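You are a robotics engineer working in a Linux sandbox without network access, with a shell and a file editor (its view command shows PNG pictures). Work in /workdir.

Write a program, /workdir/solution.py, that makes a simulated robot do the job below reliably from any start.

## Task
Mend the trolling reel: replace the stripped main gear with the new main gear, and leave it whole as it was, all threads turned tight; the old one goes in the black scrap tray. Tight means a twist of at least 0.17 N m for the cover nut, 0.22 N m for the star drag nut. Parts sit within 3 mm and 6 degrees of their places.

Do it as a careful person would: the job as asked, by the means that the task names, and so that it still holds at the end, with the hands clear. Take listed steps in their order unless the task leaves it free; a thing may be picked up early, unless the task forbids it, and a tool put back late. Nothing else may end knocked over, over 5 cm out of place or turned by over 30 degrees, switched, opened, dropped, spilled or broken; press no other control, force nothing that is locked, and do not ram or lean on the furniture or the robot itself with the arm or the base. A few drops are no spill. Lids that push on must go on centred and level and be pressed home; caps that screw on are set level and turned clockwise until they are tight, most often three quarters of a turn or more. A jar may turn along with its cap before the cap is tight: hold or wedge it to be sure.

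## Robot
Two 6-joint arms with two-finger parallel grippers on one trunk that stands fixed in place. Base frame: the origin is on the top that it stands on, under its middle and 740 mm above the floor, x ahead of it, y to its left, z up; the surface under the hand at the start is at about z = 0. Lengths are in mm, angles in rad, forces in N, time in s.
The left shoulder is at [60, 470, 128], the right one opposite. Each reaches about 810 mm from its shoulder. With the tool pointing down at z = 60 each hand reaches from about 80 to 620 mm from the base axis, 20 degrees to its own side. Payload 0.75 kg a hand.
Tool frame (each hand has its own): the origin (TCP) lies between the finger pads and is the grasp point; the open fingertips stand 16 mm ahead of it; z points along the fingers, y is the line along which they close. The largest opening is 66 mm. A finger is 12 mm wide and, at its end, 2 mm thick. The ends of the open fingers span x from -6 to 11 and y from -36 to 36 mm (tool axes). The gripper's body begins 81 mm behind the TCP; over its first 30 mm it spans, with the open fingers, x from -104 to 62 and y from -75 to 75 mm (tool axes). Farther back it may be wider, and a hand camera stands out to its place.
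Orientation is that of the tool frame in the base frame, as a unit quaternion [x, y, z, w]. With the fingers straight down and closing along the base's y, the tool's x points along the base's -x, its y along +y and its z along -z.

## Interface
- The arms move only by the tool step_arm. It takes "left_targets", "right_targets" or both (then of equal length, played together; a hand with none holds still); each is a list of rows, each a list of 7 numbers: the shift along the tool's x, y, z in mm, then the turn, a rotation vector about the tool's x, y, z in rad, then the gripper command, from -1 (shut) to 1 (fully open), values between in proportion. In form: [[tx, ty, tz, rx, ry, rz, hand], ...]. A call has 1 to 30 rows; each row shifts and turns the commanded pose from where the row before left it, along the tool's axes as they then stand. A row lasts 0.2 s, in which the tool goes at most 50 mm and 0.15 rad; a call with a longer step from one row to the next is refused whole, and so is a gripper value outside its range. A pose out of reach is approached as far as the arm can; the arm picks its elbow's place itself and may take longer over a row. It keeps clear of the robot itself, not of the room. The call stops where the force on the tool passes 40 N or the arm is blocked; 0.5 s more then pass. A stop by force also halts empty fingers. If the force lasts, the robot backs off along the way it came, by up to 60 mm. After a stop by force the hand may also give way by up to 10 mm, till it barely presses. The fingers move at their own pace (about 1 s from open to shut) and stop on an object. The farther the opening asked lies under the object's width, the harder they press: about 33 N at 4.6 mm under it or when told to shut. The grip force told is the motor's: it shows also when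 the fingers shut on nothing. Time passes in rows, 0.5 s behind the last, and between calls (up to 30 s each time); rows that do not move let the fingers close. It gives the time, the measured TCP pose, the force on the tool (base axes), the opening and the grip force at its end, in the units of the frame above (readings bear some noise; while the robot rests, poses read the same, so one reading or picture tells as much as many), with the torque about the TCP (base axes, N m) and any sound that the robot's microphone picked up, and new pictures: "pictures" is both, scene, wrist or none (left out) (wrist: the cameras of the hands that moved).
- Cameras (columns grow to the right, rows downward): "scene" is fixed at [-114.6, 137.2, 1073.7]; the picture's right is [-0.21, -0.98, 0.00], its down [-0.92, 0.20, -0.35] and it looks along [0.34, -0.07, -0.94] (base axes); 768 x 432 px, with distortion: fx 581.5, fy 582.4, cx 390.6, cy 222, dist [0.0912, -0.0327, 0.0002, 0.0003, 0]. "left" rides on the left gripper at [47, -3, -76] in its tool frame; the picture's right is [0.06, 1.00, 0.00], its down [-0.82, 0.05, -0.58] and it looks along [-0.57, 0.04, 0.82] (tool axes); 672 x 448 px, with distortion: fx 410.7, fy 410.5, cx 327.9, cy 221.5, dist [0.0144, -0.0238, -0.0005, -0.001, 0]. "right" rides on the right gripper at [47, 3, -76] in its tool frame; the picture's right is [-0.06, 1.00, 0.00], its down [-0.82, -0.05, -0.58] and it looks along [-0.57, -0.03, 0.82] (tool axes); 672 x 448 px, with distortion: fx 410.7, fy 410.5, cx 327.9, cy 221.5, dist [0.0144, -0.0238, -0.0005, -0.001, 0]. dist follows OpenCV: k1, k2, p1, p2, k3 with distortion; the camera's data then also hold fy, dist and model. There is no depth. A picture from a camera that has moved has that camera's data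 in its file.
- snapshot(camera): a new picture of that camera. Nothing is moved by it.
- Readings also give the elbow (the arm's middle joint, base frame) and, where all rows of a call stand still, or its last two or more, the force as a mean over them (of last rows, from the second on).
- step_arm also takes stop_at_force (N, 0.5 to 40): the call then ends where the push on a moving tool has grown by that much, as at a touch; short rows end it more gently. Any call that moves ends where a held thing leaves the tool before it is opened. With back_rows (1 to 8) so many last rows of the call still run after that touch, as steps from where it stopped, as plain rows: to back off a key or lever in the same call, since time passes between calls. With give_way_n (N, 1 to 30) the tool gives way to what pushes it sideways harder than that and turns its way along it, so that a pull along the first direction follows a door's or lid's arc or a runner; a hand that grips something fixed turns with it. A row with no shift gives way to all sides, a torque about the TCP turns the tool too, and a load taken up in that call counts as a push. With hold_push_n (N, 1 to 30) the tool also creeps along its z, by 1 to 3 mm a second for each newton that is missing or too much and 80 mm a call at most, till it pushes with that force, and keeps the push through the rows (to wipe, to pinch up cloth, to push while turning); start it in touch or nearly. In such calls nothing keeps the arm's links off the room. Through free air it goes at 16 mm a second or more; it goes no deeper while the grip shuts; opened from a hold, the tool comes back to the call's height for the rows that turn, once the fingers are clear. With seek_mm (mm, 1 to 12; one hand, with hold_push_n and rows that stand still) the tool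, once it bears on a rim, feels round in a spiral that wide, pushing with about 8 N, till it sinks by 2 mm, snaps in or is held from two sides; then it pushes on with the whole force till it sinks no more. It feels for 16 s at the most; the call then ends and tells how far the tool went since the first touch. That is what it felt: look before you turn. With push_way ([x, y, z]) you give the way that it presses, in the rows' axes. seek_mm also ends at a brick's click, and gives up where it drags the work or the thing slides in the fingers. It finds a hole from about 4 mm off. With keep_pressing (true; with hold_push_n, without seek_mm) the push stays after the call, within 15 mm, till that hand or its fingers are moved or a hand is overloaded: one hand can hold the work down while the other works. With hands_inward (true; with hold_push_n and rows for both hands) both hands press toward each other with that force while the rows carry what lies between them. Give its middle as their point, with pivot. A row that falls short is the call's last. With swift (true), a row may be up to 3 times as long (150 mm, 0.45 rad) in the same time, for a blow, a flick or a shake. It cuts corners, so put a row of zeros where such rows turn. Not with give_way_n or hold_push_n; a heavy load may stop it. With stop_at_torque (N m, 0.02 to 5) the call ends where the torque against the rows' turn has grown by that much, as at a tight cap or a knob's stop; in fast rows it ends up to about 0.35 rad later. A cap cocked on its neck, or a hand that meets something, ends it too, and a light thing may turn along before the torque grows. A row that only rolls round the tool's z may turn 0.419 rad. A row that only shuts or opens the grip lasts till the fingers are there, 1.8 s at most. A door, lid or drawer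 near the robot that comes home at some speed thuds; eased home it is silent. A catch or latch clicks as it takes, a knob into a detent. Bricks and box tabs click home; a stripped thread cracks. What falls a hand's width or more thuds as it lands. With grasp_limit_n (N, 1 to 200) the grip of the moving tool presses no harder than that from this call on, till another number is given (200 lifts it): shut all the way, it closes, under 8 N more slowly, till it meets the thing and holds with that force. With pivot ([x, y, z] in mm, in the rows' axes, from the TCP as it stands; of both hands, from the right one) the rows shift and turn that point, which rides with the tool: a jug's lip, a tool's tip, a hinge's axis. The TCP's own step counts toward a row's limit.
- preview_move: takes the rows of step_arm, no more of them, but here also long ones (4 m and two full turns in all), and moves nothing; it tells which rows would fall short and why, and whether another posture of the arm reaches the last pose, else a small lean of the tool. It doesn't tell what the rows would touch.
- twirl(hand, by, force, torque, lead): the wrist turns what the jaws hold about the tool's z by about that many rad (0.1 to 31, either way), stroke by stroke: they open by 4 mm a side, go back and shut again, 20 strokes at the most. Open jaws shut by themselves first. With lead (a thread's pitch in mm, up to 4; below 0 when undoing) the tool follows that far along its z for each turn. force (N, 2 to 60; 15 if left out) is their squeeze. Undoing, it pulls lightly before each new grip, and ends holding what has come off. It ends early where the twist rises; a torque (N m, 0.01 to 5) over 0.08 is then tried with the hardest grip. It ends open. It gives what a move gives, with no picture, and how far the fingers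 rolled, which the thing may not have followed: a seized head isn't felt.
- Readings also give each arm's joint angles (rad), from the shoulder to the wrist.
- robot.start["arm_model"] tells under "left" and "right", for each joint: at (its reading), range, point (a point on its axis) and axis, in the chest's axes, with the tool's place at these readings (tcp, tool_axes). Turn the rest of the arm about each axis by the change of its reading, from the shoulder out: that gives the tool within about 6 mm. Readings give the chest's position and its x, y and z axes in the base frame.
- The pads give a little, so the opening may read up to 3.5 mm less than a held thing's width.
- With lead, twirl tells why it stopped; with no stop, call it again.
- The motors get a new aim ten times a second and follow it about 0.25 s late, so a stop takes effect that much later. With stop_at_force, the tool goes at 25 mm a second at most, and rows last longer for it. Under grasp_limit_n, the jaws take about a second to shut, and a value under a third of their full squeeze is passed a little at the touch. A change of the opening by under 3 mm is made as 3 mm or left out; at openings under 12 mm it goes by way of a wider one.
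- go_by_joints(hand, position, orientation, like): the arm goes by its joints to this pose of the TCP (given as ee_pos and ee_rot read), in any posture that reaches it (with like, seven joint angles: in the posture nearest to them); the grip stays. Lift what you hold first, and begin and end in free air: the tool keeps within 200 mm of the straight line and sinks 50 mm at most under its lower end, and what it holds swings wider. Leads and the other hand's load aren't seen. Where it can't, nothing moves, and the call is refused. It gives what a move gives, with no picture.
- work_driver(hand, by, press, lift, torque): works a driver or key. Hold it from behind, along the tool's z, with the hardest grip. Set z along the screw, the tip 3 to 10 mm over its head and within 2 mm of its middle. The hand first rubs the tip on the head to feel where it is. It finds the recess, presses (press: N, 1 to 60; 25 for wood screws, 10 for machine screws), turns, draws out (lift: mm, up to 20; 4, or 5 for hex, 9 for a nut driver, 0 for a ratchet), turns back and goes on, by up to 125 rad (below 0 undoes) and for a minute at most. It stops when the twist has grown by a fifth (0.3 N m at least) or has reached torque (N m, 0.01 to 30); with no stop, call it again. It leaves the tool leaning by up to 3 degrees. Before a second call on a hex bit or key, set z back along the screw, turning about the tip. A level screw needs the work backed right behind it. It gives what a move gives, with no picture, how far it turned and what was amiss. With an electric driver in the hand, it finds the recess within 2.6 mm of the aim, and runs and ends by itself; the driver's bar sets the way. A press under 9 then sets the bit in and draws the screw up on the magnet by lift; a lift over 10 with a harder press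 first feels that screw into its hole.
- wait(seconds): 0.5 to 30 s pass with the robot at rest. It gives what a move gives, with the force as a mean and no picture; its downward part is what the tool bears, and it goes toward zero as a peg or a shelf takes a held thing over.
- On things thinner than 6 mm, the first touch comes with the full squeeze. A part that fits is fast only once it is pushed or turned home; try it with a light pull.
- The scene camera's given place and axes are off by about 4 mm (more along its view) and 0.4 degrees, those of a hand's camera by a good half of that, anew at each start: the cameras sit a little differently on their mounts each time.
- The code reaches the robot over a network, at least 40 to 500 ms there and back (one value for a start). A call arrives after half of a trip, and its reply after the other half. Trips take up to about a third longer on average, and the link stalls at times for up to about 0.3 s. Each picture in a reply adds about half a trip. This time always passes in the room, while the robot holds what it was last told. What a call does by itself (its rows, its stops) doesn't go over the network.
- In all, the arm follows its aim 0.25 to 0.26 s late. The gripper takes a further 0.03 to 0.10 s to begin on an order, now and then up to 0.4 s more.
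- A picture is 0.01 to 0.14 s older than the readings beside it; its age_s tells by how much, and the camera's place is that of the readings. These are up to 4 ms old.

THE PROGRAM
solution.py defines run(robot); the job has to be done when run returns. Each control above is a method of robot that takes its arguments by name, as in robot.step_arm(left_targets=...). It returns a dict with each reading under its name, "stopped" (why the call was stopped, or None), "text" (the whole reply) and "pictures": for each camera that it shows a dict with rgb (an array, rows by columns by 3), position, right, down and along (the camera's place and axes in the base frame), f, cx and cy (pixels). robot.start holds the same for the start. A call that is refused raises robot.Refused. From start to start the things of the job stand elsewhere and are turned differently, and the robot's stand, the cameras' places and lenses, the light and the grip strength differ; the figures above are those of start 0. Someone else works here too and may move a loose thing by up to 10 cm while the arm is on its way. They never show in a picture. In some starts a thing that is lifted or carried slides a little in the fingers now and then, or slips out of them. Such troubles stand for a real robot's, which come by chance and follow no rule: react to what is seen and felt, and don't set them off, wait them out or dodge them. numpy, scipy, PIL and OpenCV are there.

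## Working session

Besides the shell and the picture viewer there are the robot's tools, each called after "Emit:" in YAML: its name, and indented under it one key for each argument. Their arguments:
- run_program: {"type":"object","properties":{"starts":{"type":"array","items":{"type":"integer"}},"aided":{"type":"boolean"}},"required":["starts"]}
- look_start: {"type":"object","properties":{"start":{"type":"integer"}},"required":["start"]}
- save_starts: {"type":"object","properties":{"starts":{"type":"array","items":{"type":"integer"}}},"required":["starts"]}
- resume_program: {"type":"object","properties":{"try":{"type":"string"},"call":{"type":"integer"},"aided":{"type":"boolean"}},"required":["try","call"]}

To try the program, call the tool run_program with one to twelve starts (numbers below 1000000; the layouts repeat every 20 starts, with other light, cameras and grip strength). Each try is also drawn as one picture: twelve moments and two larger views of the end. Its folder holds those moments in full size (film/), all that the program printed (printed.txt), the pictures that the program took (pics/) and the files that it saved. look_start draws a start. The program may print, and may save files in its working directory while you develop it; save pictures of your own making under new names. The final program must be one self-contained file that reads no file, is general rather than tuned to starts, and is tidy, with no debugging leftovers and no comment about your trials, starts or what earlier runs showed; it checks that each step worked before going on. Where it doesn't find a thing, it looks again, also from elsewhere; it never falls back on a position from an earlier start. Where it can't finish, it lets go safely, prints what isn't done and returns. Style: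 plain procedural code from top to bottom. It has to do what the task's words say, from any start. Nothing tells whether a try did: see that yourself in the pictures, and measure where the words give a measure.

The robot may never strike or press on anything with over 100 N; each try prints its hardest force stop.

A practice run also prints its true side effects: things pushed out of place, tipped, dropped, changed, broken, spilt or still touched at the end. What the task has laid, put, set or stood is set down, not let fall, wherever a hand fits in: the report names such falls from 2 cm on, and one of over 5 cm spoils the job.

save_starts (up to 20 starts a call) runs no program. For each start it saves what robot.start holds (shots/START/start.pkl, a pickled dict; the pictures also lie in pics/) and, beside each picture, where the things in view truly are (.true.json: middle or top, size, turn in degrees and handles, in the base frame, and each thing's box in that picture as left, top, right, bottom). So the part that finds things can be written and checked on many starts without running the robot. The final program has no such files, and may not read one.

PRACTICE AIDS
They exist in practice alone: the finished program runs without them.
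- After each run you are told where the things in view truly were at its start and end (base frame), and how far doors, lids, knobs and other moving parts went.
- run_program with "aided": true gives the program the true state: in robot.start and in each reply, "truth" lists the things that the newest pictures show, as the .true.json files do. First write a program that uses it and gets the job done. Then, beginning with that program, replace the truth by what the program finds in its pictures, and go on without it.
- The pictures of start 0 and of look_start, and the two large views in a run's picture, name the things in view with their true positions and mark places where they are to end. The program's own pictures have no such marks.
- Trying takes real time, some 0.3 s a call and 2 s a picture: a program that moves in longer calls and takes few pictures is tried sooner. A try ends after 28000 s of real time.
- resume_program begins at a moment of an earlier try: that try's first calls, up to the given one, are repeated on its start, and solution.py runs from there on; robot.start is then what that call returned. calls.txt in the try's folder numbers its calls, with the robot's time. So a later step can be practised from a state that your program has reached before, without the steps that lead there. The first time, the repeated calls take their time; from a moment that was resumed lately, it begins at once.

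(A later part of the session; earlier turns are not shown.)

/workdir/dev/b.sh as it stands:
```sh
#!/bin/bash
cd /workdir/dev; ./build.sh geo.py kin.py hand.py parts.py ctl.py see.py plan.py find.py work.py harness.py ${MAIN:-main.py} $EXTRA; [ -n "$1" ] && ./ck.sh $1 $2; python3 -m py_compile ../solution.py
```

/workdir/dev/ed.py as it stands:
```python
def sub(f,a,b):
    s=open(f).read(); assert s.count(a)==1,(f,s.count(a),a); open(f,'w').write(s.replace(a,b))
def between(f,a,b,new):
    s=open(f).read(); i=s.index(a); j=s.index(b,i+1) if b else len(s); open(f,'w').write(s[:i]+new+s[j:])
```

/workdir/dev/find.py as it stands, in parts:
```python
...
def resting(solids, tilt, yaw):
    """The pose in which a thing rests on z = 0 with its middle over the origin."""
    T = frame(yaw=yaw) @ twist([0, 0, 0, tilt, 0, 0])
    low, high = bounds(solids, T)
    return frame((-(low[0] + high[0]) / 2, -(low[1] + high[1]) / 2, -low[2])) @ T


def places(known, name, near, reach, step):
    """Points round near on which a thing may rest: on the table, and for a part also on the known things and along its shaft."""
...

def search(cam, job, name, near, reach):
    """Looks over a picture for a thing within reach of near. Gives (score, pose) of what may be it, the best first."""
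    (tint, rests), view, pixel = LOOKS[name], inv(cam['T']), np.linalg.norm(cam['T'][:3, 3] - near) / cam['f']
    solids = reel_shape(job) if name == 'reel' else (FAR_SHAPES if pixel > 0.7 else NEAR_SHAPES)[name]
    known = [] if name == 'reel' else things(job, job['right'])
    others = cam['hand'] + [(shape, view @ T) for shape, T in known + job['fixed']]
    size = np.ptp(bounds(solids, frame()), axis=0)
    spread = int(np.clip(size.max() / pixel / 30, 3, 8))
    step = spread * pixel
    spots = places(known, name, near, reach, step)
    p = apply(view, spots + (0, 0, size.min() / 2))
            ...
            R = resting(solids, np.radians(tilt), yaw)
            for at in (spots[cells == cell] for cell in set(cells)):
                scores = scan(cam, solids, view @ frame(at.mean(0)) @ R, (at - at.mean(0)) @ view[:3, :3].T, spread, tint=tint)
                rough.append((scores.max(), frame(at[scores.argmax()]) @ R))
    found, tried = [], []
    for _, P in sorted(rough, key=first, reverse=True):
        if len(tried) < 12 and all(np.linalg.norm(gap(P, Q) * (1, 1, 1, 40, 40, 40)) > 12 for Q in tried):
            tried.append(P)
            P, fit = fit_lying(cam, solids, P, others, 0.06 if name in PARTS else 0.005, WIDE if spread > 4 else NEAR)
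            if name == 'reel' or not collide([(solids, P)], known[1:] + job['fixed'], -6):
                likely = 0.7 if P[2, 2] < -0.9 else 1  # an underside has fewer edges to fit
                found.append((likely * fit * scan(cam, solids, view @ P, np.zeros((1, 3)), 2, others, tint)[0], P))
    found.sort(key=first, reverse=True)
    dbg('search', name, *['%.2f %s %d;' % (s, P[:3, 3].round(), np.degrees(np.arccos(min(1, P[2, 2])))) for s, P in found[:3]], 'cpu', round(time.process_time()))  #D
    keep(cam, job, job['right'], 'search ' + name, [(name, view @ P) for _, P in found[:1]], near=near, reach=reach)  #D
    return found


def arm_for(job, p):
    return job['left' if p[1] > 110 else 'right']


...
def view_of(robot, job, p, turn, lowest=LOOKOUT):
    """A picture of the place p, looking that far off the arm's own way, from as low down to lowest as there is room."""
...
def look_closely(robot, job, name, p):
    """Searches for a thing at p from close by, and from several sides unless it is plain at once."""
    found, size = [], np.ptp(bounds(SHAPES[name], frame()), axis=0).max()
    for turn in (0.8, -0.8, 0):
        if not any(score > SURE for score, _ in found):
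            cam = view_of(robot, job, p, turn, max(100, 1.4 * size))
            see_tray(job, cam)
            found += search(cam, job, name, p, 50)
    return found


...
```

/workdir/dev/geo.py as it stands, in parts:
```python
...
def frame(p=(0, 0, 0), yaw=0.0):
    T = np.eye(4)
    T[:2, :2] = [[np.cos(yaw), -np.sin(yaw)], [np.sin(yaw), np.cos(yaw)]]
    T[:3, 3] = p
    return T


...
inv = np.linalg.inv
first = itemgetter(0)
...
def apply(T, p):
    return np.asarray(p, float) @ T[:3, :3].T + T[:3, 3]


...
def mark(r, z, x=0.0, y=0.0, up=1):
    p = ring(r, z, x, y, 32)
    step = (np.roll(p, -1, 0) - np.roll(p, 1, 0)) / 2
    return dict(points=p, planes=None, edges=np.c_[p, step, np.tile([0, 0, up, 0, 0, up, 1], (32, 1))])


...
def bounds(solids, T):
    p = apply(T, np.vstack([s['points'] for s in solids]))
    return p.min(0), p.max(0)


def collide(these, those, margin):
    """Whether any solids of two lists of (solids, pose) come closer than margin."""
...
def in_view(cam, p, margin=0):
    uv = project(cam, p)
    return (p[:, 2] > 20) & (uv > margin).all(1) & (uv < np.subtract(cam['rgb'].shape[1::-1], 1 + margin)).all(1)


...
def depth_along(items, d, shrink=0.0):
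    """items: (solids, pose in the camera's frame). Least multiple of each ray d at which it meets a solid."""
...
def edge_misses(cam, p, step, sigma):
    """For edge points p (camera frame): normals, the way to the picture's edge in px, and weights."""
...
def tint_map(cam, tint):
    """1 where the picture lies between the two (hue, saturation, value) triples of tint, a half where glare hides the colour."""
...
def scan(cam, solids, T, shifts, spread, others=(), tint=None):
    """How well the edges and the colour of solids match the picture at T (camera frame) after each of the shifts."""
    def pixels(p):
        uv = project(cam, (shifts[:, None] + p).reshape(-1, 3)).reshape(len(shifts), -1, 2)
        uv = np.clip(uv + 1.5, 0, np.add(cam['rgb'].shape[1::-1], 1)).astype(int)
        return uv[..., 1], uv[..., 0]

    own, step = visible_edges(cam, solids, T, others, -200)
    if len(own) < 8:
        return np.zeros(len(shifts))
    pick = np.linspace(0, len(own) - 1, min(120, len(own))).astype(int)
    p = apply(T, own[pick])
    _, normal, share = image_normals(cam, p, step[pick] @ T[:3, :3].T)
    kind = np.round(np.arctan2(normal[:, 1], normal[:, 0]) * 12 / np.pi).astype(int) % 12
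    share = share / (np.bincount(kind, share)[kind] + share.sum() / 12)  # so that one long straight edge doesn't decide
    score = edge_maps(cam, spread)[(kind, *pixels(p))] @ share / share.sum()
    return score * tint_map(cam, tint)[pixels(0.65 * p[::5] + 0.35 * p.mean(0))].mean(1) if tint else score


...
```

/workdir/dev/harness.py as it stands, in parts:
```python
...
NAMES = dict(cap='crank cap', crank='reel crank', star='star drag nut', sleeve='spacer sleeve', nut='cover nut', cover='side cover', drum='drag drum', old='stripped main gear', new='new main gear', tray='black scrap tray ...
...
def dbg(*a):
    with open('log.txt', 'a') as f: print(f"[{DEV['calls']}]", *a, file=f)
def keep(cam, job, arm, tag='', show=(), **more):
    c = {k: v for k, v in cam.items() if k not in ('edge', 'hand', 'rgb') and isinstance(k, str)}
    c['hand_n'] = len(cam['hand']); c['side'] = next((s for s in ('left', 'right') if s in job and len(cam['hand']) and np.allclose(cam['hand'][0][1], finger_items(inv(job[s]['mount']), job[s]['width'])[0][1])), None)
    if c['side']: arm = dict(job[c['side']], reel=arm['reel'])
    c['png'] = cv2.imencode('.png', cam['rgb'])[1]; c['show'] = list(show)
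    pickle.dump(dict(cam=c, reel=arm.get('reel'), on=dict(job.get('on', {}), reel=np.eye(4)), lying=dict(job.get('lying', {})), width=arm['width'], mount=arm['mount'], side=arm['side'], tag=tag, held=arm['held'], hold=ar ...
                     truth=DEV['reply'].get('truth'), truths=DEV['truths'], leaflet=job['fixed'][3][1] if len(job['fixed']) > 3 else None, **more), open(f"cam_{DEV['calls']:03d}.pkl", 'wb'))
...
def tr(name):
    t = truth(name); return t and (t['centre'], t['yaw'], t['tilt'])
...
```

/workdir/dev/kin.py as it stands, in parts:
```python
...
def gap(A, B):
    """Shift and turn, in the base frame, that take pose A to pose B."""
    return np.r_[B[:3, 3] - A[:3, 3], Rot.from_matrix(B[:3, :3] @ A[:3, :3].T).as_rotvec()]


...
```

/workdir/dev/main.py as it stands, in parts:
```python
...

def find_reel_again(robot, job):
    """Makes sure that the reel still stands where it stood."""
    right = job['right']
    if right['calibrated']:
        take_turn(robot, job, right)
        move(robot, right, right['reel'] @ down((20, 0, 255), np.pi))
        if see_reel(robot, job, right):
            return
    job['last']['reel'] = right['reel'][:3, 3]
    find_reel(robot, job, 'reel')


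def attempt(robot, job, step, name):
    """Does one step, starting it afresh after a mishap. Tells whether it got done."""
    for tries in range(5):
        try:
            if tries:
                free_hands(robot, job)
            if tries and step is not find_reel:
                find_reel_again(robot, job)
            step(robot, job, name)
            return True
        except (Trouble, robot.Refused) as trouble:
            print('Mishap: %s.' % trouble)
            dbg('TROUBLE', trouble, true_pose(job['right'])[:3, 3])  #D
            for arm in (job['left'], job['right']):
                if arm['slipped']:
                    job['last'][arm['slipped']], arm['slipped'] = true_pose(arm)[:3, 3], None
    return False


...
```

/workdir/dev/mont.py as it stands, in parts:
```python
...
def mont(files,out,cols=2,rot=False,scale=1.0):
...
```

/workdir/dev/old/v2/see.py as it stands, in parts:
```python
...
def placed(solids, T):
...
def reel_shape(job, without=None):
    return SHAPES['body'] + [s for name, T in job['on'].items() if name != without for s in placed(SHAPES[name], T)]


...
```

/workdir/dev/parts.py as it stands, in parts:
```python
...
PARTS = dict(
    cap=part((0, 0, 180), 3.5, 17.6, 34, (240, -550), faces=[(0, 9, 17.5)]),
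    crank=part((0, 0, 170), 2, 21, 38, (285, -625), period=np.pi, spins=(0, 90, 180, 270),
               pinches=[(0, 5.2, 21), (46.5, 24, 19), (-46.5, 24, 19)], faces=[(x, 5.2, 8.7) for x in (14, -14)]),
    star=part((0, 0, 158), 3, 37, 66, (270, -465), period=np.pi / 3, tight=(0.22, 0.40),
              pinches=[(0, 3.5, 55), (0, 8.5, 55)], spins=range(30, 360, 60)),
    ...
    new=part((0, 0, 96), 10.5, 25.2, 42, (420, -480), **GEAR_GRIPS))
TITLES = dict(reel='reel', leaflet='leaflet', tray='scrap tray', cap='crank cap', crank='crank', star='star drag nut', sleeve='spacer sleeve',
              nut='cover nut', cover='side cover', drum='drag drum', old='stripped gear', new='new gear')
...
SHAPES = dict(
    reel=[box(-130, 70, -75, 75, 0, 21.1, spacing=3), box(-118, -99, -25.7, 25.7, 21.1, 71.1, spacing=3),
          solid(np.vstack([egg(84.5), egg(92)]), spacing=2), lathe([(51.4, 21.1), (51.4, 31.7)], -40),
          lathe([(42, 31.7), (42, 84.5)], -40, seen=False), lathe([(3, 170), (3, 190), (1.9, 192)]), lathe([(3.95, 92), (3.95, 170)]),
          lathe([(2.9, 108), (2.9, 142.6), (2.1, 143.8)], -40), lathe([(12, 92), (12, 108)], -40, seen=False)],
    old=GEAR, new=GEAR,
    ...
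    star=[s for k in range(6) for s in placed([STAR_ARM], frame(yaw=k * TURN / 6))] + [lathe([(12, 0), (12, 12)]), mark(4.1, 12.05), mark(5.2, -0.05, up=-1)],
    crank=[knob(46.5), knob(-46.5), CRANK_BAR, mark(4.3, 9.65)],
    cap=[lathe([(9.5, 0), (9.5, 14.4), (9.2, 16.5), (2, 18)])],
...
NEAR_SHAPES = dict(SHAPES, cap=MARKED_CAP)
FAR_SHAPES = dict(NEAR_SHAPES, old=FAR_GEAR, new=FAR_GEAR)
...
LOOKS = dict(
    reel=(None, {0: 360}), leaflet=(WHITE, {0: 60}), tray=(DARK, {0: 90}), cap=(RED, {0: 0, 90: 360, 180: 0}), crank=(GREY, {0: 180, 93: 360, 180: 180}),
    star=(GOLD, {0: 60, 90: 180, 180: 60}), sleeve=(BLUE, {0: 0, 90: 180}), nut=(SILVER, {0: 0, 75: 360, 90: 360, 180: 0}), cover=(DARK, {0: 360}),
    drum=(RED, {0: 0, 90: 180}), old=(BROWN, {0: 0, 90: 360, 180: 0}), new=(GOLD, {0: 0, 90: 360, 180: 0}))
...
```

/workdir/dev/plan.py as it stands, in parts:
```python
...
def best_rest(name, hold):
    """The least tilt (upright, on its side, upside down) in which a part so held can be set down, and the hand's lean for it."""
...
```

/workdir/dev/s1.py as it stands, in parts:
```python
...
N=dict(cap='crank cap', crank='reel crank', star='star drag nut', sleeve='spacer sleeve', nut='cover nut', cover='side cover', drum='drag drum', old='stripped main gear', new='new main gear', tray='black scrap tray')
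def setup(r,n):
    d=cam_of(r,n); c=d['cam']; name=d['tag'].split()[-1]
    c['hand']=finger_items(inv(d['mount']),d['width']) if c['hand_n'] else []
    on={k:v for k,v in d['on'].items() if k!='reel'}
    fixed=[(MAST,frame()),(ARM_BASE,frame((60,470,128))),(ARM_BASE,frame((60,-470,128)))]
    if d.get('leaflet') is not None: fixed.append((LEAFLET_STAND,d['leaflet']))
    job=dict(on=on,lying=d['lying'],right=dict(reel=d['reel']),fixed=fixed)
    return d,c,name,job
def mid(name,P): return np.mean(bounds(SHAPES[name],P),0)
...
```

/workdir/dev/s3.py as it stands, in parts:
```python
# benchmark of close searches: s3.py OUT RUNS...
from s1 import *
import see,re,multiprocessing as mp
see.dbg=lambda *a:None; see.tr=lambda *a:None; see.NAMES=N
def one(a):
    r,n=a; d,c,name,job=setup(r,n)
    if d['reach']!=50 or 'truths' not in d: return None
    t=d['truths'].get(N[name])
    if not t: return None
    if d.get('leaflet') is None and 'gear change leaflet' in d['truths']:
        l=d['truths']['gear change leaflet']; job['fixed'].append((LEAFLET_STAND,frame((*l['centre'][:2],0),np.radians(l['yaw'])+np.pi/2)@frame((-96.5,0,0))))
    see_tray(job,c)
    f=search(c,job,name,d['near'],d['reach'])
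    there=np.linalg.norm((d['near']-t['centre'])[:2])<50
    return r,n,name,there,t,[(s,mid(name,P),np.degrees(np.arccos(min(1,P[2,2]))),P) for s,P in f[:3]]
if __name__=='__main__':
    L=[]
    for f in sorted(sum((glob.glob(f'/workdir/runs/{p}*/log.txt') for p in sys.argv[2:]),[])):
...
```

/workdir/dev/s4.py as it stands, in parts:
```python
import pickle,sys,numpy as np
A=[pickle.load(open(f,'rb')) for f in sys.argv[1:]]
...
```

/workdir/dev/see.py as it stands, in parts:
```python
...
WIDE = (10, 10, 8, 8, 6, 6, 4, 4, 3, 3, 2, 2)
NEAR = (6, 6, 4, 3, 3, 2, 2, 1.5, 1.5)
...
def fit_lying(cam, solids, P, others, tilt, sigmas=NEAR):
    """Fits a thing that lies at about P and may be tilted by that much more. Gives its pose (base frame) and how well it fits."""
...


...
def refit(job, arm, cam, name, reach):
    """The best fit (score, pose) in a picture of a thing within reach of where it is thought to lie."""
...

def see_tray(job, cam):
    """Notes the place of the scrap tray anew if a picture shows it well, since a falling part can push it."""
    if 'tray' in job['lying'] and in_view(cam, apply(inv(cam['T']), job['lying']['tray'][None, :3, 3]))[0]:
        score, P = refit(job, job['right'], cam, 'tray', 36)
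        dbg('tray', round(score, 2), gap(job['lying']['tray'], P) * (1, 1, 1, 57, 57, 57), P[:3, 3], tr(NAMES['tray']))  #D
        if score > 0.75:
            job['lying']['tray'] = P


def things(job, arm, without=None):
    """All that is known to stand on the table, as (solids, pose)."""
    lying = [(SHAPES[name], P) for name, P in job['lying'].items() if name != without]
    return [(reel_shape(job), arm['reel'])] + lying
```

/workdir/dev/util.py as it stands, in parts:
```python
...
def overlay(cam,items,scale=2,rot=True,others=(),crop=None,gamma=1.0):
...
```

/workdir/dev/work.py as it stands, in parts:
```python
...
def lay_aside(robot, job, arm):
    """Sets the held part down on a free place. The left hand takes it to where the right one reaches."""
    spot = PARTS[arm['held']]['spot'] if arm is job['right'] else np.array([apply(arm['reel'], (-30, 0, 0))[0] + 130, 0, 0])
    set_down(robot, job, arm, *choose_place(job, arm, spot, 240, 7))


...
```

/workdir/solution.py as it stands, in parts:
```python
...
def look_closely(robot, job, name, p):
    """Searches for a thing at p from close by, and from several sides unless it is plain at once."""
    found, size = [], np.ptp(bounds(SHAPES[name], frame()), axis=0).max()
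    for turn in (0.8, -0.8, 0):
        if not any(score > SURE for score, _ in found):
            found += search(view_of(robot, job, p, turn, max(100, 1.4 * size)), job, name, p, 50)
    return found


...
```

```bash
cd /workdir/dev; python3 - <<'E'
from ed import *
sub('find.py','''            P, fit = fit_lying(cam, solids, P, others, 0.06 if name in PARTS else 0.005, WIDE if spread > 4 else NEAR)
            if name == 'reel' or not collide([(solids, P)], known[1:] + job['fixed'], -6):
                likely = 0.7 if P[2, 2] < -0.9 else 1  # an underside has fewer edges to fit
                found.append((likely * fit * scan(cam, solids, view @ P, np.zeros((1, 3)), 2, others, tint)[0], P))
''','''            found.append(judged(P, 0.06 if name in PARTS else 0.005, 1))
    if name in PARTS:  # it may be propped up on something
        found += [judged(judged(P, 0.3, 1)[1], 0.3, 0.85) for _, P in sorted(found, key=first)[-4:]]
''')
sub('find.py','''    (tint, rests), view, pixel =''','''    def judged(P, tilt, odds):
        P, fit = fit_lying(cam, solids, P, others, tilt, WIDE if spread > 4 else NEAR)
        odds *= 0.7 if P[2, 2] < -0.9 else 1  # an underside has fewer edges to fit
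        odds *= 0 if name != 'reel' and collide([(solids, P)], job['fixed'], -6) else 0.7 if collide([(solids, P)], known[1:], -6) else 1
        return odds * fit * scan(cam, solids, view @ P, np.zeros((1, 3)), 2, others, tint)[0], P

    (tint, rests), view, pixel =''')
E
export OMP_NUM_THREADS=1; time python3 s3.py /tmp/b1.pkl 030 031 032 033 034 035; python3 s4.py /tmp/b0.pkl /tmp/b1.pkl | paste - - | column -t -s$'\t' | cut -c1-200
```

```text
316
real	4m53.548s
user	9m24.451s
sys	0m5.584s
bash: column: command not found
```

```bash
cd /workdir/dev; python3 s4.py /tmp/b0.pkl /tmp/b1.pkl > /tmp/o.txt; head -2 /tmp/o.txt; tail -n +3 /tmp/o.txt | paste - - - | expand -t 50 | cut -c1-160
```

```text
/tmp/b0.pkl there 139 right 72 sure 55 likely 69 err [ 5.3 10.7] [1.6 5.3] wrong tops [0.41 0.41 0.35 0.34 0.33 0.32 0.32 0.31 0.29 0.29]
/tmp/b1.pkl there 139 right 78 sure 54 likely 70 err [ 5.2 10.4] [1.6 5.4] wrong tops [0.43 0.42 0.42 0.4  0.38 0.37 0.36 0.36 0.33 0.33]
0308 52 cap 1 90 | 0.44   9   3 | 0.44   9   3    0327 647 new 1 0 | 0.24  15 180 | 0.24  15 180    0327 650 new 1 0 | 0.05   7   2 | 0.05   7   2
0327 652 new 1 0 | 0.50  10   2 | 0.50  10   2    0327 661 new 0 0 | 0.26 333  84 | 0.26 333  84    0327 814 drum 1 0 | 0.55   3   8 | 0.55   3   8
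0327 895 cover 1 0 | 0.46  11   5 | 0.46  11   5  0327 978 nut 1 74 | 0.10  34   3 | 0.10  34   3   0328 489 old 1 0 | 0.07  26  90 | 0.07  26  90
0328 491 old 1 0 | 0.20  23  91 | 0.20  23  91    0328 493 old 1 0 | 0.19  23  90 | 0.19  23  90    0328 758 drum 1 0 | 0.51  10   3 | 0.51  10   3
0328 1097 star 1 0 | 0.39  11   3 | 0.39  11   3  0328 1245 crank 1 0 | 0.47  13   1 | 0.47  13   1 0329 78 crank 1 0 | 0.00  99  99 | 0.00  33 180
0329 583 new 1 0 | 0.24  21  93 | 0.24  21  93    0329 585 new 1 0 | 0.14  21  95 | 0.21  37 102    0329 587 new 1 0 | 0.19  20  92 | 0.19  20  92
0329 660 new 1 0 | 0.00  99  99 | 0.00  99  99    0329 662 new 1 0 | 0.00  99  99 | 0.00  99  99    0329 664 new 1 0 | 0.00  99  99 | 0.00  99  99
0329 732 new 1 0 | 0.00  99  99 | 0.00  99  99    0329 734 new 1 0 | 0.00  99  99 | 0.00  99  99    0329 736 new 1 0 | 0.00  99  99 | 0.00  99  99
0329 804 new 1 0 | 0.00  99  99 | 0.00  99  99    0329 806 new 1 0 | 0.00  99  99 | 0.00  99  99    0329 808 new 1 0 | 0.00  99  99 | 0.00  99  99
0329 825 new 1 0 | 0.00  99  99 | 0.00  99  99    0329 829 new 1 0 | 0.00  99  99 | 0.00  99  99    0329 831 new 1 0 | 0.00  99  99 | 0.00  99  99
0329 1059 nut 1 180 | 0.29   2 176 | 0.29   2 176 0329 1061 nut 1 180 | 0.29   5   0 | 0.29   5   0 033102 476 new 1 0 | 0.27  16  91 | 0.27  16  91
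033106 722 new 1 0 | 0.09  34  94 | 0.11  30 109  033106 725 new 1 0 | 0.13   7   3 | 0.15  24   4  033106 727 new 1 0 | 0.45   9   2 | 0.45   9   2
033111 556 new 1 0 | 0.27  21  92 | 0.27  21  92  033112 502 new 1 0 | 0.43   9   1 | 0.43   9   1  033113 528 new 1 0 | 0.40  12   4 | 0.42  26   3
033113 589 new 1 0 | 0.00  99  99 | 0.00  45  90  034115 52 cap 1 90 | 0.00  99  99 | 0.00  55  90  034115 56 cap 1 90 | 0.00  99  99 | 0.00  51  90
034115 60 cap 1 90 | 0.00  99  99 | 0.00  61  88  034115 192 crank 1 0 | 0.10 121  89 | 0.10 121  89                                                  034115 709
034116 135 crank 1 93 | 0.00  99  99 | 0.00  99  99                                                 034116 336 star 1 180 | 0.00  99  99 | 0.00  99  99         
034116 769 cover 1 0 | 0.18  22   4 | 0.18  22   4                                                  034117 184 crank 1 0 | 0.00  99  99 | 0.00  99  99          
034117 401 sleeve 1 90 | 0.00 138  87 | 0.00 138  87                                                034117 644 nut 1 90 | 0.00  99  99 | 0.00  12  15 034117 648
034117 784 cover 1 0 | 0.17  26   1 | 0.17  23   4                                                  034118 47 cap 1 90 | 0.00 162   4 | 0.00 162   4  034118 49 
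034118 137 crank 1 0 | 0.00  99  99 | 0.00  13 178                                                  034118 289 star 1 0 | 0.05  19  88 | 0.05  19  88 034118 583
034118 595 nut 0 74 | 0.26 282   1 | 0.26 282   1 034118 599 nut 0 74 | 0.24 261  18 | 0.24 261  18 034118 624 nut 0 74 | 0.31 392  66 | 0.31 392  66
034118 626 nut 0 74 | 0.24 386  67 | 0.31 389  53 034118 628 nut 0 74 | 0.29 389  67 | 0.31 389  54 034118 633 nut 1 74 | 0.00  99  99 | 0.00  10   0
034118 635 nut 1 74 | 0.00  99  99 | 0.00  99  99 034118 639 nut 1 74 | 0.00  99  99 | 0.00  99  99 034118 689 nut 0 74 | 0.22 217   1 | 0.25 217   5
034119 46 cap 1 90 | 0.33   5  86 | 0.33   5  86  034119 47 cap 1 90 | 0.32   5  86 | 0.32   5  86  034119 49 cap 1 90 | 0.41   6  84 | 0.42  29  75
034119 71 cap 1 90 | 0.32   4  87 | 0.37  17  79  034119 72 cap 1 90 | 0.33   2   0 | 0.40  19  79  034119 74 cap 1 90 | 0.30   1   0 | 0.36  16  79
034119 154 cap 1 90 | 0.26   2   1 | 0.27  12  12 034119 155 cap 1 90 | 0.41   4  88 | 0.43  21  76 034119 179 cap 1 90 | 0.34   4  88 | 0.38  14  78
034119 180 cap 1 90 | 0.35   4  88 | 0.36  16  79 034119 226 crank 1 180 | 0.00  99  99 | 0.00  36  86                                                034119 230
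034119 234 crank 1 180 | 0.00  99  99 | 0.00  32  87                                                034119 528 star 1 173 | 0.40   9   4 | 0.40   9   4         
034120 47 cap 1 0 | 0.29   9   1 | 0.29   9   1   034120 116 crank 1 0 | 0.00  99  99 | 0.00  99  99                                                  034120 270
034120 325 sleeve 1 0 | 0.30   9   1 | 0.30   9   1                                                 034120 594 cover 1 0 | 0.00  99  99 | 0.00   5   1          
035123 79 crank 0 108 | 0.26 149   7 | 0.26 149   7                                                 035123 86 crank 1 108 | 0.45  13   2 | 0.45  13   2         
035125 129 crank 0 180 | 0.29 163  81 | 0.29 163  81                                                035125 148 crank 0 180 | 0.27 197  87 | 0.27 197  87        
035125 154 crank 0 180 | 0.24 184  11 | 0.24 184  11                                                035125 157 crank 1 180 | 0.20  61  78 | 0.20  61  78        
035125 430 star 1 0 | 0.07  19  78 | 0.35   4   1 035125 432 star 1 0 | 0.10  18  81 | 0.34   4   1 035126 151 crank 1 180 | 0.08  12  99 | 0.23   4   2
035126 155 crank 1 180 | 0.03  28   0 | 0.28   5   2                                                035126 159 crank 1 180 | 0.06  48  77 | 0.27   3   4        
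```

```bash
cd /workdir/dev; cat > s5.py <<'E'
from s1 import *
import see
see.dbg=print; see.tr=lambda *a:None; see.NAMES=N
ims=[]
for a in sys.argv[1:]:
    r,n=a.split(':'); d,c,name,job=setup(r,n); t=d['truths'][N[name]]
    see_tray(job,c)
    f=search(c,job,name,d['near'],d['reach']); view=inv(c['T'])
    print(a,t['centre'],t['yaw'],t['tilt'],d['truths']['black scrap tray']['centre'],job['lying']['tray'][:3,3],*['%.2f %s %s;'%(s,mid(name,P).round(),P[2,:3].round(2)) for s,P in f[:4]])
    ims.append(overlay(c,[(SHAPES[name],view@f[0][1]),(SHAPES['tray'],view@job['lying']['tray']),(reel_shape(job),view@job['right']['reel'])],1.2,others=c['hand']))
mont(ims,'/workdir/v/a.png',2)
E
export OMP_NUM_THREADS=1; python3 s5.py 035_start123:86 035_start123:83 035_start125:430 035_start126:159
```

```text
035_start123:86 [166.0, -80.0, 25.0] -123.0 108 [172.0, -240.0, 15.0] [ 168.5  -241.17   -2.09] 0.45 [160. -78.  14.] [-0.01  0.96 -0.28]; 0.29 [164. -81.  25.] [ 0.2   0.92 -0.33]; 0.20 [143. -84.  13.] [ 0.09  0.95 -0.31]; 0.16 [122. -71.  11.] [-0.05  0.99 -0.14];
035_start123:83 [166.0, -80.0, 25.0] -123.0 108 [172.0, -240.0, 15.0] [ 168.5  -241.17   -2.09] 0.34 [160. -85.  11.] [ 0.04  0.99 -0.14]; 0.33 [162. -84.  17.] [ 0.18  0.97 -0.17]; 0.13 [128. -71.  17.] [-0.01  0.06 -1.  ]; 0.10 [156. -28.  44.] [-0.14  0.02 -0.99];
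035_start125:430 [235.0, -244.0, 10.0] 83.0 0 [197.0, -279.0, 15.0] [ 185.45 -281.63   -2.08] 0.35 [ 232. -246.    8.] [-0.01 -0.01  1.  ]; 0.33 [ 232. -246.    7.] [-0.   -0.01  1.  ]; 0.29 [ 233. -246.    7.] [-0.01 -0.01  1.  ]; 0.28 [ 233. -246.    7.] [ 0.   -0.01  1.  ];
035_start126:159 [261.0, -150.0, 18.0] -160.0 180 [166.0, -241.0, 15.0] [ 168.13 -233.95   -2.19] 0.27 [ 264. -151.   17.] [ 0.01 -0.07 -1.  ]; 0.27 [ 264. -151.   17.] [ 0.01 -0.07 -1.  ]; 0.24 [ 265. -150.   14.] [ 0.09 -0.08 -0.99]; 0.24 [ 265. -150.   14.] [ 0.09 -0.08 -0.99];
```

View /workdir/v/a.png

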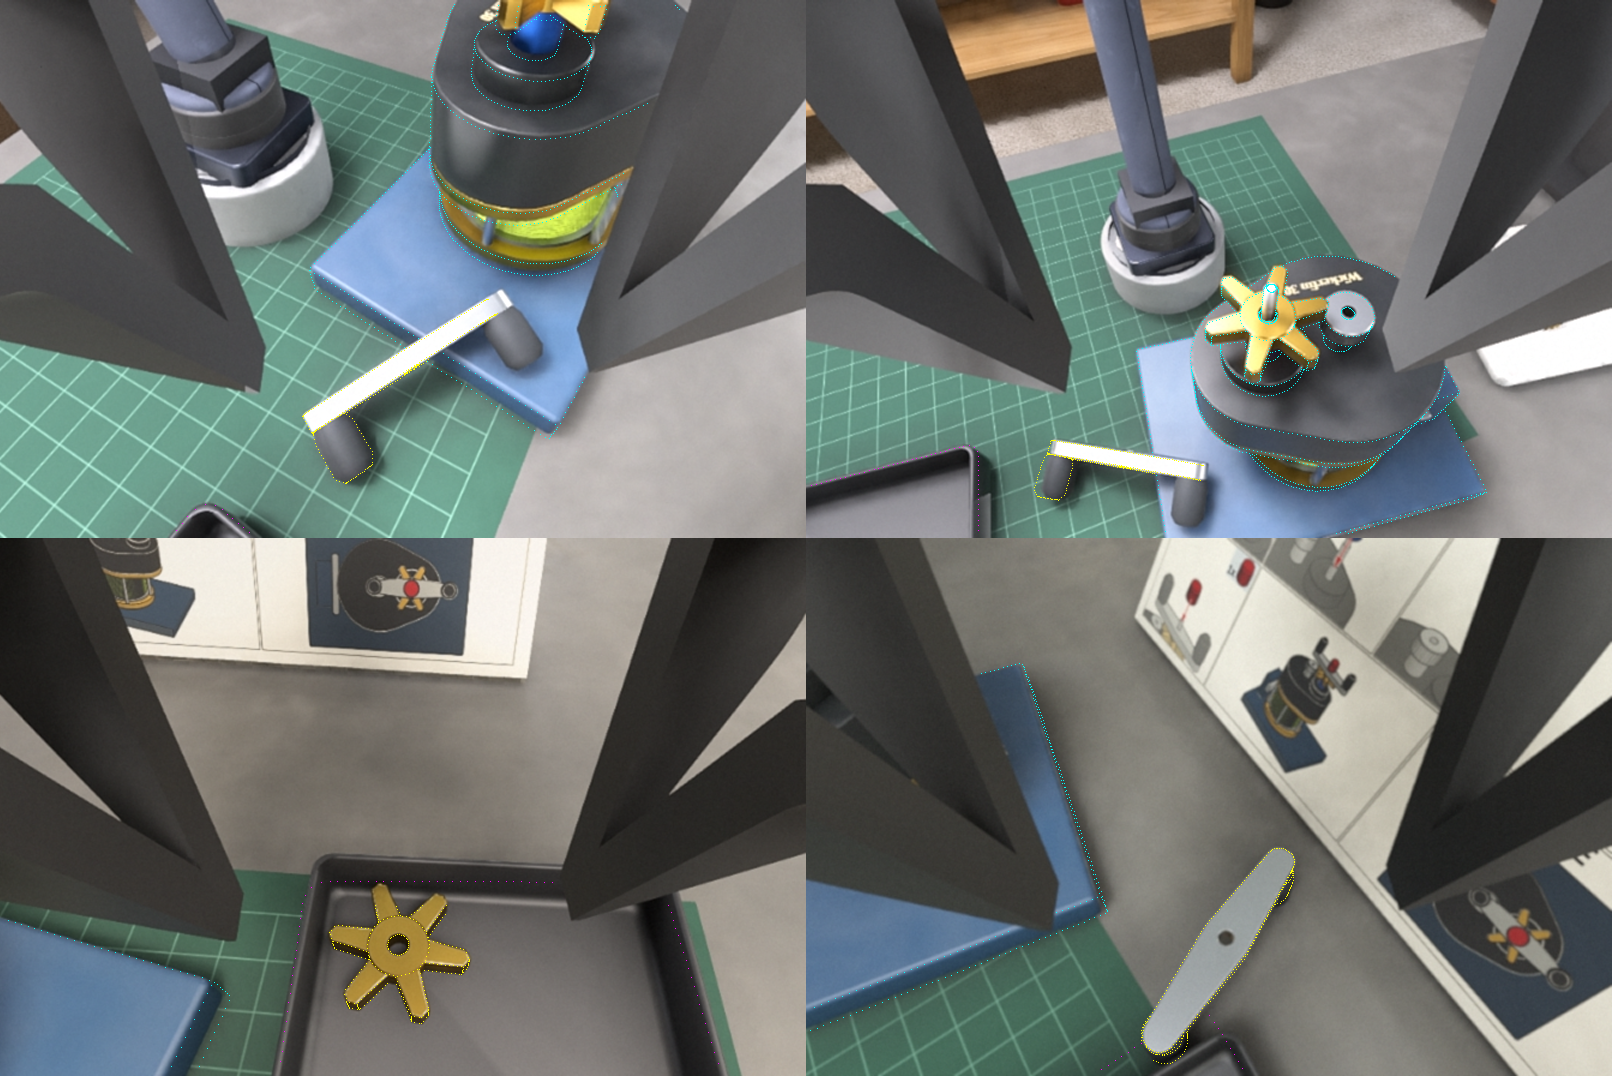

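```bash
cd /workdir/dev; python3 - <<'E'
from ed import *
between('see.py','def see_tray(','def things(','')
sub('find.py','''            cam = view_of(robot, job, p, turn, max(100, 1.4 * size))
            see_tray(job, cam)
            found += search(cam, job, name, p, 50)
''','''            found += search(view_of(robot, job, p, turn, max(100, 1.4 * size)), job, name, p, 50)
''')
between('find.py','def search(','def arm_for(','''def rough_matches(cam, solids, name, spots, spread, step):
    """Poses at the spots in which a thing, lying in any of its ways, suits the picture best; no two of them alike."""
    (tint, rests), view, size = LOOKS[name], inv(cam['T']), np.ptp(bounds(solids, frame()), axis=0).max()
    cells = np.unique(spots // (24 * step), axis=0, return_inverse=True)[1].ravel()
    matches, best = [], []
    for tilt, period in rests.items():
        for yaw in np.arange(0, np.radians(period) + 1e-3, min(4 * step / size, 0.4)) - np.radians(period) / 2:
            R = resting(solids, np.radians(tilt), yaw)
            for at in (spots[cells == cell] for cell in set(cells)):
                scores = scan(cam, solids, view @ frame(at.mean(0)) @ R, (at - at.mean(0)) @ view[:3, :3].T, spread, tint=tint)
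                matches.append((scores.max(), frame(at[scores.argmax()]) @ R))
    for _, P in sorted(matches, key=first, reverse=True):
        if len(best) < 12 and all(np.linalg.norm(gap(P, Q) * (1, 1, 1, 40, 40, 40)) > 12 for Q in best):
            best.append(P)
    return best


def search(cam, job, name, near, reach):
    """Looks over a picture for a thing within reach of near. Gives (score, pose) of what may be it, the best first."""
    def judged(P, tilt, odds=1.0):
        P, fit = fit_lying(cam, solids, P, others, tilt, WIDE if spread > 4 else NEAR)
        odds *= 0.7 if P[2, 2] < -0.9 else 1  # an underside has fewer edges to fit
        odds *= 0.7 if collide([(solids, P)], known[1:], -6) else 1
        odds *= name == 'reel' or not collide([(solids, P)], job['fixed'] + [(SHAPES['reel'][:1], known[0][1])], -9)
        return odds * fit * scan(cam, solids, view @ P, np.zeros((1, 3)), 2, others, LOOKS[name][0])[0], P

    view, pixel = inv(cam['T']), np.linalg.norm(cam['T'][:3, 3] - near) / cam['f']
    solids = reel_shape(job) if name == 'reel' else (FAR_SHAPES if pixel > 0.7 else NEAR_SHAPES)[name]
    known = [] if name == 'reel' else things(job, job['right'])
    others = cam['hand'] + [(shape, view @ T) for shape, T in known + job['fixed']]
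    size = np.ptp(bounds(solids, frame()), axis=0)
    spread = int(np.clip(size.max() / pixel / 30, 3, 8))
    spots = places(known, name, near, reach, spread * pixel)
    p = apply(view, spots + (0, 0, size.min() / 2))
    shown = in_view(cam, p) & (p[:, 2] > 50)
    spots = spots[shown][depth_along(others if name in PARTS else [], p[shown]) > 1 - size.min() / p[shown, 2]]
    found = [judged(P, 0.06 if name in PARTS else 0.005) for P in rough_matches(cam, solids, name, spots, spread, spread * pixel)]
    if name in ('crank', 'star', 'cover'):  # these are wide enough to lie propped up on something
        found += [judged(judged(P, 0.3)[1], 0.3, 0.9) for _, P in sorted(found, key=first)[-5:]]
    found.sort(key=first, reverse=True)
    dbg('search', name, *['%.2f %s %d;' % (s, P[:3, 3].round(), np.degrees(np.arccos(min(1, P[2, 2])))) for s, P in found[:3]], 'cpu', round(time.process_time()))  #D
    keep(cam, job, job['right'], 'search ' + name, [(name, view @ P) for _, P in found[:1]], near=near, reach=reach)  #D
    return found


''')
sub('parts.py',"CRANK_BAR, mark(4.3, 9.65)]","CRANK_BAR, mark(4.3, 9.65), mark(3.3, 0.85, up=-1)]")
sub('main.py','''def attempt(''','''def find_tray_again(robot, job):
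    """Notes the place of the scrap tray anew, since a falling part can push it."""
    if 'tray' in job['lying']:
        score, P = refit(job, job['right'], view_of(robot, job, job['lying']['tray'][:3, 3], 0.8, 190), 'tray', 40)
        dbg('tray', round(score, 2), gap(job['lying']['tray'], P) * (1, 1, 1, 57, 57, 57), P[:3, 3], tr(NAMES['tray']))  #D
        if score > 0.72:
            job['lying']['tray'] = P


def attempt(''')
sub('main.py',"""                find_reel_again(robot, job)
""","""                find_reel_again(robot, job)
                find_tray_again(robot, job)
""")
sub('main.py',"for tries in range(5):","for tries in range(7):")
sub('work.py','''    spot = PARTS[arm['held']]['spot'] if arm is job['right'] else np.array([apply(arm['reel'], (-30, 0, 0))[0] + 130, 0, 0])
''','''    if arm is job['left']:
        spot = np.array([apply(arm['reel'], (-30, 0, 0))[0] + 130, 0, 0])
    else:
        spot = TURNING_SPOT if best_rest(arm['held'], arm['hold'])[0] else PARTS[arm['held']]['spot']
''')
sub('parts.py',"TITLES = dict(","TURNING_SPOT = np.array([390.0, -500, 0])  # for a part that can't be set down upright at once\nTITLES = dict(")
sub('s3.py',"    see_tray(job,c)\n","")
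sub('s5.py',"    see_tray(job,c)\n","")
E
export OMP_NUM_THREADS=1; python3 s5.py 035_start123:86 035_start123:83 035_start125:430 035_start126:159 035_start126:155 035_start125:161; python3 - <<'E'
import sys; sys.argv=['x']
sys.path.insert(0,'/workdir/dev')
from s1 import *
for a in ('035_start126:159','035_start125:161','035_start126:155'):
    r,n=a.split(':'); d,c,name,job=setup(r,n); f=search(c,job,name,d['near'],d['reach']); T=inv(c['T'])@f[0][1]
    out=[]
    for rad in (2.4,2.7,3,3.3,3.6,3.9,4.2):
        e=placed([mark(rad,0.85)],T)[0]['edges']; _,_,miss,w,share=edge_misses(c,e[:,:3],e[:,3:6],0.8); out.append(w.sum()/share.sum())
    print(np.round(out,2))
E
```

```text
035_start123:86 [166.0, -80.0, 25.0] -123.0 108 [172.0, -240.0, 15.0] [ 168.5  -241.17   -2.09] 0.21 [143. -87.  14.] [0.08 0.98 0.18]; 0.14 [ 142. -111.   11.] [-0.05  0.95 -0.3 ]; 0.13 [143. -74.   5.] [-0.09 -0.32 -0.94]; 0.13 [ 144. -112.   20.] [-0.18  0.9  -0.4 ];
035_start123:83 [166.0, -80.0, 25.0] -123.0 108 [172.0, -240.0, 15.0] [ 168.5  -241.17   -2.09] 0.09 [154. -45.  41.] [-0.04 -0.05 -1.  ]; 0.07 [ 7. 58. 18.] [-0.05 -0.04 -1.  ]; 0.07 [156. -59.  38.] [ 0.06 -0.09 -0.99]; 0.06 [ 145. -110.   23.] [-0.28 -0.14 -0.95];
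035_start125:430 [235.0, -244.0, 10.0] 83.0 0 [197.0, -279.0, 15.0] [ 185.45 -281.63   -2.08] 0.35 [ 232. -246.    8.] [-0.01 -0.01  1.  ]; 0.33 [ 232. -246.    7.] [-0.   -0.01  1.  ]; 0.31 [ 233. -246.    7.] [-0.01 -0.01  1.  ]; 0.30 [ 233. -246.    7.] [ 0.   -0.01  1.  ];
035_start126:159 [261.0, -150.0, 18.0] -160.0 180 [166.0, -241.0, 15.0] [ 168.13 -233.95   -2.19] 0.28 [ 264. -151.   17.] [ 0.01 -0.07 -1.  ]; 0.27 [ 264. -151.   17.] [ 0.01 -0.07 -1.  ]; 0.26 [ 265. -151.   15.] [ 0.05 -0.07 -1.  ]; 0.26 [ 265. -151.   15.] [ 0.05 -0.07 -1.  ];
035_start126:155 [261.0, -150.0, 18.0] -160.0 180 [166.0, -241.0, 15.0] [ 168.13 -233.95   -2.19] 0.28 [ 265. -153.   17.] [ 0.02  0.01 -1.  ]; 0.28 [ 265. -153.   17.] [ 0.02  0.   -1.  ]; 0.27 [ 265. -153.   17.] [ 0.01  0.01 -1.  ]; 0.26 [ 265. -153.   17.] [ 0.02  0.01 -1.  ];
035_start125:161 [204.0, -212.0, 22.0] 150.0 180 [190.0, -281.0, 15.0] [ 185.45 -281.63   -2.08] 0.41 [ 203. -215.   19.] [ 0.01 -0.03 -1.  ]; 0.41 [ 202. -215.   19.] [ 0.01 -0.03 -1.  ]; 0.36 [ 203. -214.   19.] [ 0.02 -0.06 -1.  ]; 0.36 [ 203. -214.   19.] [ 0.02 -0.06 -1.  ];
[0.59 0.79 0.86 0.86 0.79 0.61 0.28]
[0.7  0.81 0.86 0.85 0.81 0.68 0.47]
[0.56 0.77 0.85 0.86 0.81 0.66 0.35]
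```

```bash
cd /workdir/dev; python3 - <<'E'
from ed import *
sub('find.py','''        odds *= name == 'reel' or not collide([(solids, P)], job['fixed'] + [(SHAPES['reel'][:1], known[0][1])], -9)
''','''        odds *= 0.5 if known and collide([(solids, P)], [(SHAPES['reel'][:1], known[0][1])], -8) else 1
        odds *= 0 if known and collide([(solids, P)], job['fixed'], -6) else 1
''')
sub('geo.py','''    return score * tint_map(cam, tint)[pixels(0.65 * p[::5] + 0.35 * p.mean(0))].mean(1) if tint else score
''','''    if not tint:
        return score
    middles = apply(T, [s['middle'] for s in solids if s['planes'] is not None])
    nearest = middles[np.linalg.norm(p[::5, None] - middles, axis=2).argmin(1)]
    return score * tint_map(cam, tint)[pixels(0.65 * p[::5] + 0.35 * nearest)].mean(1)
''')
sub('parts.py',"mark(3.3, 0.85, up=-1)","mark(3.15, 0.85, up=-1)")
E
export OMP_NUM_THREADS=1; python3 s5.py 035_start123:86 035_start123:83 035_start125:430 035_start126:159 035_start126:155 035_start125:161; python3 s3.py /tmp/b2.pkl 030 031 032 033 034 035; python3 s4.py /tmp/b0.pkl /tmp/b2.pkl > /tmp/o.txt; head -2 /tmp/o.txt; tail -n +3 /tmp/o.txt | grep -v "0.00.*0.00" | awk '{a=$6; b=$10; if (a-b>0.03||b-a>0.03||b>0.3) print}' | paste - - - | expand -t 54 | cut -c1-170
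```

```text
035_start123:86 [166.0, -80.0, 25.0] -123.0 108 [172.0, -240.0, 15.0] [ 168.5  -241.17   -2.09] 0.23 [161. -78.  14.] [-0.02  0.96 -0.28]; 0.22 [164. -81.  25.] [ 0.2   0.92 -0.34]; 0.15 [ 142. -111.   12.] [-0.05  0.95 -0.3 ]; 0.13 [ 145. -112.   21.] [-0.19  0.9  -0.4 ];
035_start123:83 [166.0, -80.0, 25.0] -123.0 108 [172.0, -240.0, 15.0] [ 168.5  -241.17   -2.09] 0.18 [162. -84.  17.] [ 0.18  0.97 -0.17]; 0.17 [160. -85.  11.] [ 0.04  0.99 -0.14]; 0.14 [57. 12. 18.] [-0.04 -0.02  1.  ]; 0.12 [ 63. -67.   9.] [-0.08  0.98 -0.15];
035_start125:430 [235.0, -244.0, 10.0] 83.0 0 [197.0, -279.0, 15.0] [ 185.45 -281.63   -2.08] 0.37 [ 232. -246.    7.] [-0.   -0.01  1.  ]; 0.33 [ 233. -246.    7.] [ 0.   -0.01  1.  ]; 0.33 [ 232. -246.    8.] [-0.01 -0.01  1.  ]; 0.29 [ 233. -246.    7.] [-0.01 -0.01  1.  ];
035_start126:159 [261.0, -150.0, 18.0] -160.0 180 [166.0, -241.0, 15.0] [ 168.13 -233.95   -2.19] 0.27 [ 264. -151.   17.] [ 0.01 -0.07 -1.  ]; 0.27 [ 264. -151.   17.] [ 0.01 -0.07 -1.  ]; 0.26 [ 265. -151.   15.] [ 0.05 -0.07 -1.  ]; 0.26 [ 265. -151.   15.] [ 0.05 -0.07 -1.  ];
035_start126:155 [261.0, -150.0, 18.0] -160.0 180 [166.0, -241.0, 15.0] [ 168.13 -233.95   -2.19] 0.28 [ 265. -153.   17.] [ 0.02  0.   -1.  ]; 0.28 [ 265. -153.   17.] [ 0.02  0.   -1.  ]; 0.28 [ 265. -153.   17.] [ 0.02  0.01 -1.  ]; 0.26 [ 265. -153.   17.] [ 0.02  0.01 -1.  ];
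035_start125:161 [204.0, -212.0, 22.0] 150.0 180 [190.0, -281.0, 15.0] [ 185.45 -281.63   -2.08] 0.41 [ 202. -215.   19.] [ 0.01 -0.03 -1.  ]; 0.41 [ 202. -215.   19.] [ 0.01 -0.03 -1.  ]; 0.37 [ 203. -214.   19.] [ 0.02 -0.06 -1.  ]; 0.37 [ 203. -214.   19.] [ 0.02 -0.06 -1.  ];
316
/tmp/b0.pkl there 139 right 72 sure 55 likely 69 err [ 5.3 10.7] [1.6 5.3] wrong tops [0.41 0.41 0.35 0.34 0.33 0.32 0.32 0.31 0.29 0.29]
/tmp/b2.pkl there 139 right 81 sure 55 likely 72 err [ 5.2 10.2] [1.5 5.3] wrong tops [0.41 0.38 0.34 0.34 0.34 0.33 0.33 0.33 0.31 0.3 ]
0308 52 cap 1 90 | 0.44   9   3 | 0.44   9   3        0327 647 new 1 0 | 0.24  15 180 | 0.25  15   2        0327 650 new 1 0 | 0.05   7   2 | 0.04   7   2
0327 652 new 1 0 | 0.50  10   2 | 0.53  10   2        0327 661 new 0 0 | 0.26 333  84 | 0.26 333  83        0327 814 drum 1 0 | 0.55   3   8 | 0.58   3   8
0327 895 cover 1 0 | 0.46  11   5 | 0.45  11   5      0327 978 nut 1 74 | 0.10  34   3 | 0.08  34   3       0328 489 old 1 0 | 0.07  26  90 | 0.04  27  91
0328 491 old 1 0 | 0.20  23  91 | 0.21  25  90        0328 493 old 1 0 | 0.19  23  90 | 0.20  24  90        0328 758 drum 1 0 | 0.51  10   3 | 0.53  10   3
0328 1097 star 1 0 | 0.39  11   3 | 0.39  11   3      0328 1245 crank 1 0 | 0.47  13   1 | 0.47  13   1     0329 583 new 1 0 | 0.24  21  93 | 0.24  21  93
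0329 585 new 1 0 | 0.14  21  95 | 0.14  21  95        0329 587 new 1 0 | 0.19  20  92 | 0.19  21  91        0329 1059 nut 1 180 | 0.29   2 176 | 0.29   5   1
0329 1061 nut 1 180 | 0.29   5   0 | 0.30   5   0     033102 476 new 1 0 | 0.27  16  91 | 0.27  16  91      033106 722 new 1 0 | 0.09  34  94 | 0.10   8   1
033106 725 new 1 0 | 0.13   7   3 | 0.12   7   3      033106 727 new 1 0 | 0.45   9   2 | 0.45   9   2      033111 556 new 1 0 | 0.27  21  92 | 0.27  21  93
033112 502 new 1 0 | 0.43   9   1 | 0.46   9   1      033113 528 new 1 0 | 0.40  12   4 | 0.40  12   4      034115 192 crank 1 0 | 0.10 121  89 | 0.11  35   1
034115 709 cover 1 0 | 0.12  28   7 | 0.14  28   7    034116 410 sleeve 1 90 | 0.38  12  11 | 0.36  12  11  034116 769 cover 1 0 | 0.18  22   4 | 0.21  22   4
034117 784 cover 1 0 | 0.17  26   1 | 0.21  23   3    034118 47 cap 1 90 | 0.00 162   4 | 0.01 163   0      034118 49 cap 1 90 | 0.03 111   3 | 0.03 111   3
034118 289 star 1 0 | 0.05  19  88 | 0.04  15  90     034118 595 nut 0 74 | 0.26 282   1 | 0.22 282   1     034118 599 nut 0 74 | 0.24 261  18 | 0.14 258  13
034118 624 nut 0 74 | 0.31 392  66 | 0.31 392  66     034118 626 nut 0 74 | 0.24 386  67 | 0.24 386  67     034118 628 nut 0 74 | 0.29 389  67 | 0.30 389  67
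034119 46 cap 1 90 | 0.33   5  86 | 0.28   5  86      034119 47 cap 1 90 | 0.32   5  86 | 0.34   1   3      034119 49 cap 1 90 | 0.41   6  84 | 0.41   6  84
034119 71 cap 1 90 | 0.32   4  87 | 0.34   4  87      034119 72 cap 1 90 | 0.33   2   0 | 0.33   4  87      034119 74 cap 1 90 | 0.30   1   0 | 0.33   4  87
034119 154 cap 1 90 | 0.26   2   1 | 0.28   4  87     034119 155 cap 1 90 | 0.41   4  88 | 0.38   4  88     034119 179 cap 1 90 | 0.34   4  88 | 0.33   4  88
034119 180 cap 1 90 | 0.35   4  88 | 0.34   4  88     034119 226 crank 1 180 | 0.00  99  99 | 0.05  81  86  034119 528 star 1 173 | 0.40   9   4 | 0.41   9   4
034119 592 sleeve 1 180 | 0.06  48  90 | 0.34  45   2 034120 47 cap 1 0 | 0.29   9   1 | 0.27   9   1       034120 325 sleeve 1 0 | 0.30   9   1 | 0.30   9   1
034120 594 cover 1 0 | 0.00  99  99 | 0.06   6  28    034120 596 cover 1 0 | 0.07  15   3 | 0.06  34  17    035123 79 crank 0 108 | 0.26 149   7 | 0.22 131  99
035123 86 crank 1 108 | 0.45  13   2 | 0.23  13   2   035123 235 star 1 149 | 0.36  11  15 | 0.43   2   0   035125 129 crank 0 180 | 0.29 163  81 | 0.18 195 100
035125 148 crank 0 180 | 0.27 197  87 | 0.20 167  89  035125 153 crank 0 180 | 0.25 183  11 | 0.21 227  79  035125 154 crank 0 180 | 0.24 184  11 | 0.21 184 169
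035125 157 crank 1 180 | 0.20  61  78 | 0.11  20 107  035125 213 crank 1 93 | 0.49  10  12 | 0.49  10  12   035125 430 star 1 0 | 0.07  19  78 | 0.37   4   1
035125 432 star 1 0 | 0.10  18  81 | 0.36   4   1     035126 151 crank 1 180 | 0.08  12  99 | 0.22   2  16  035126 155 crank 1 180 | 0.03  28   0 | 0.28   5   1
035126 159 crank 1 180 | 0.06  48  77 | 0.27   3   4                                                        
```

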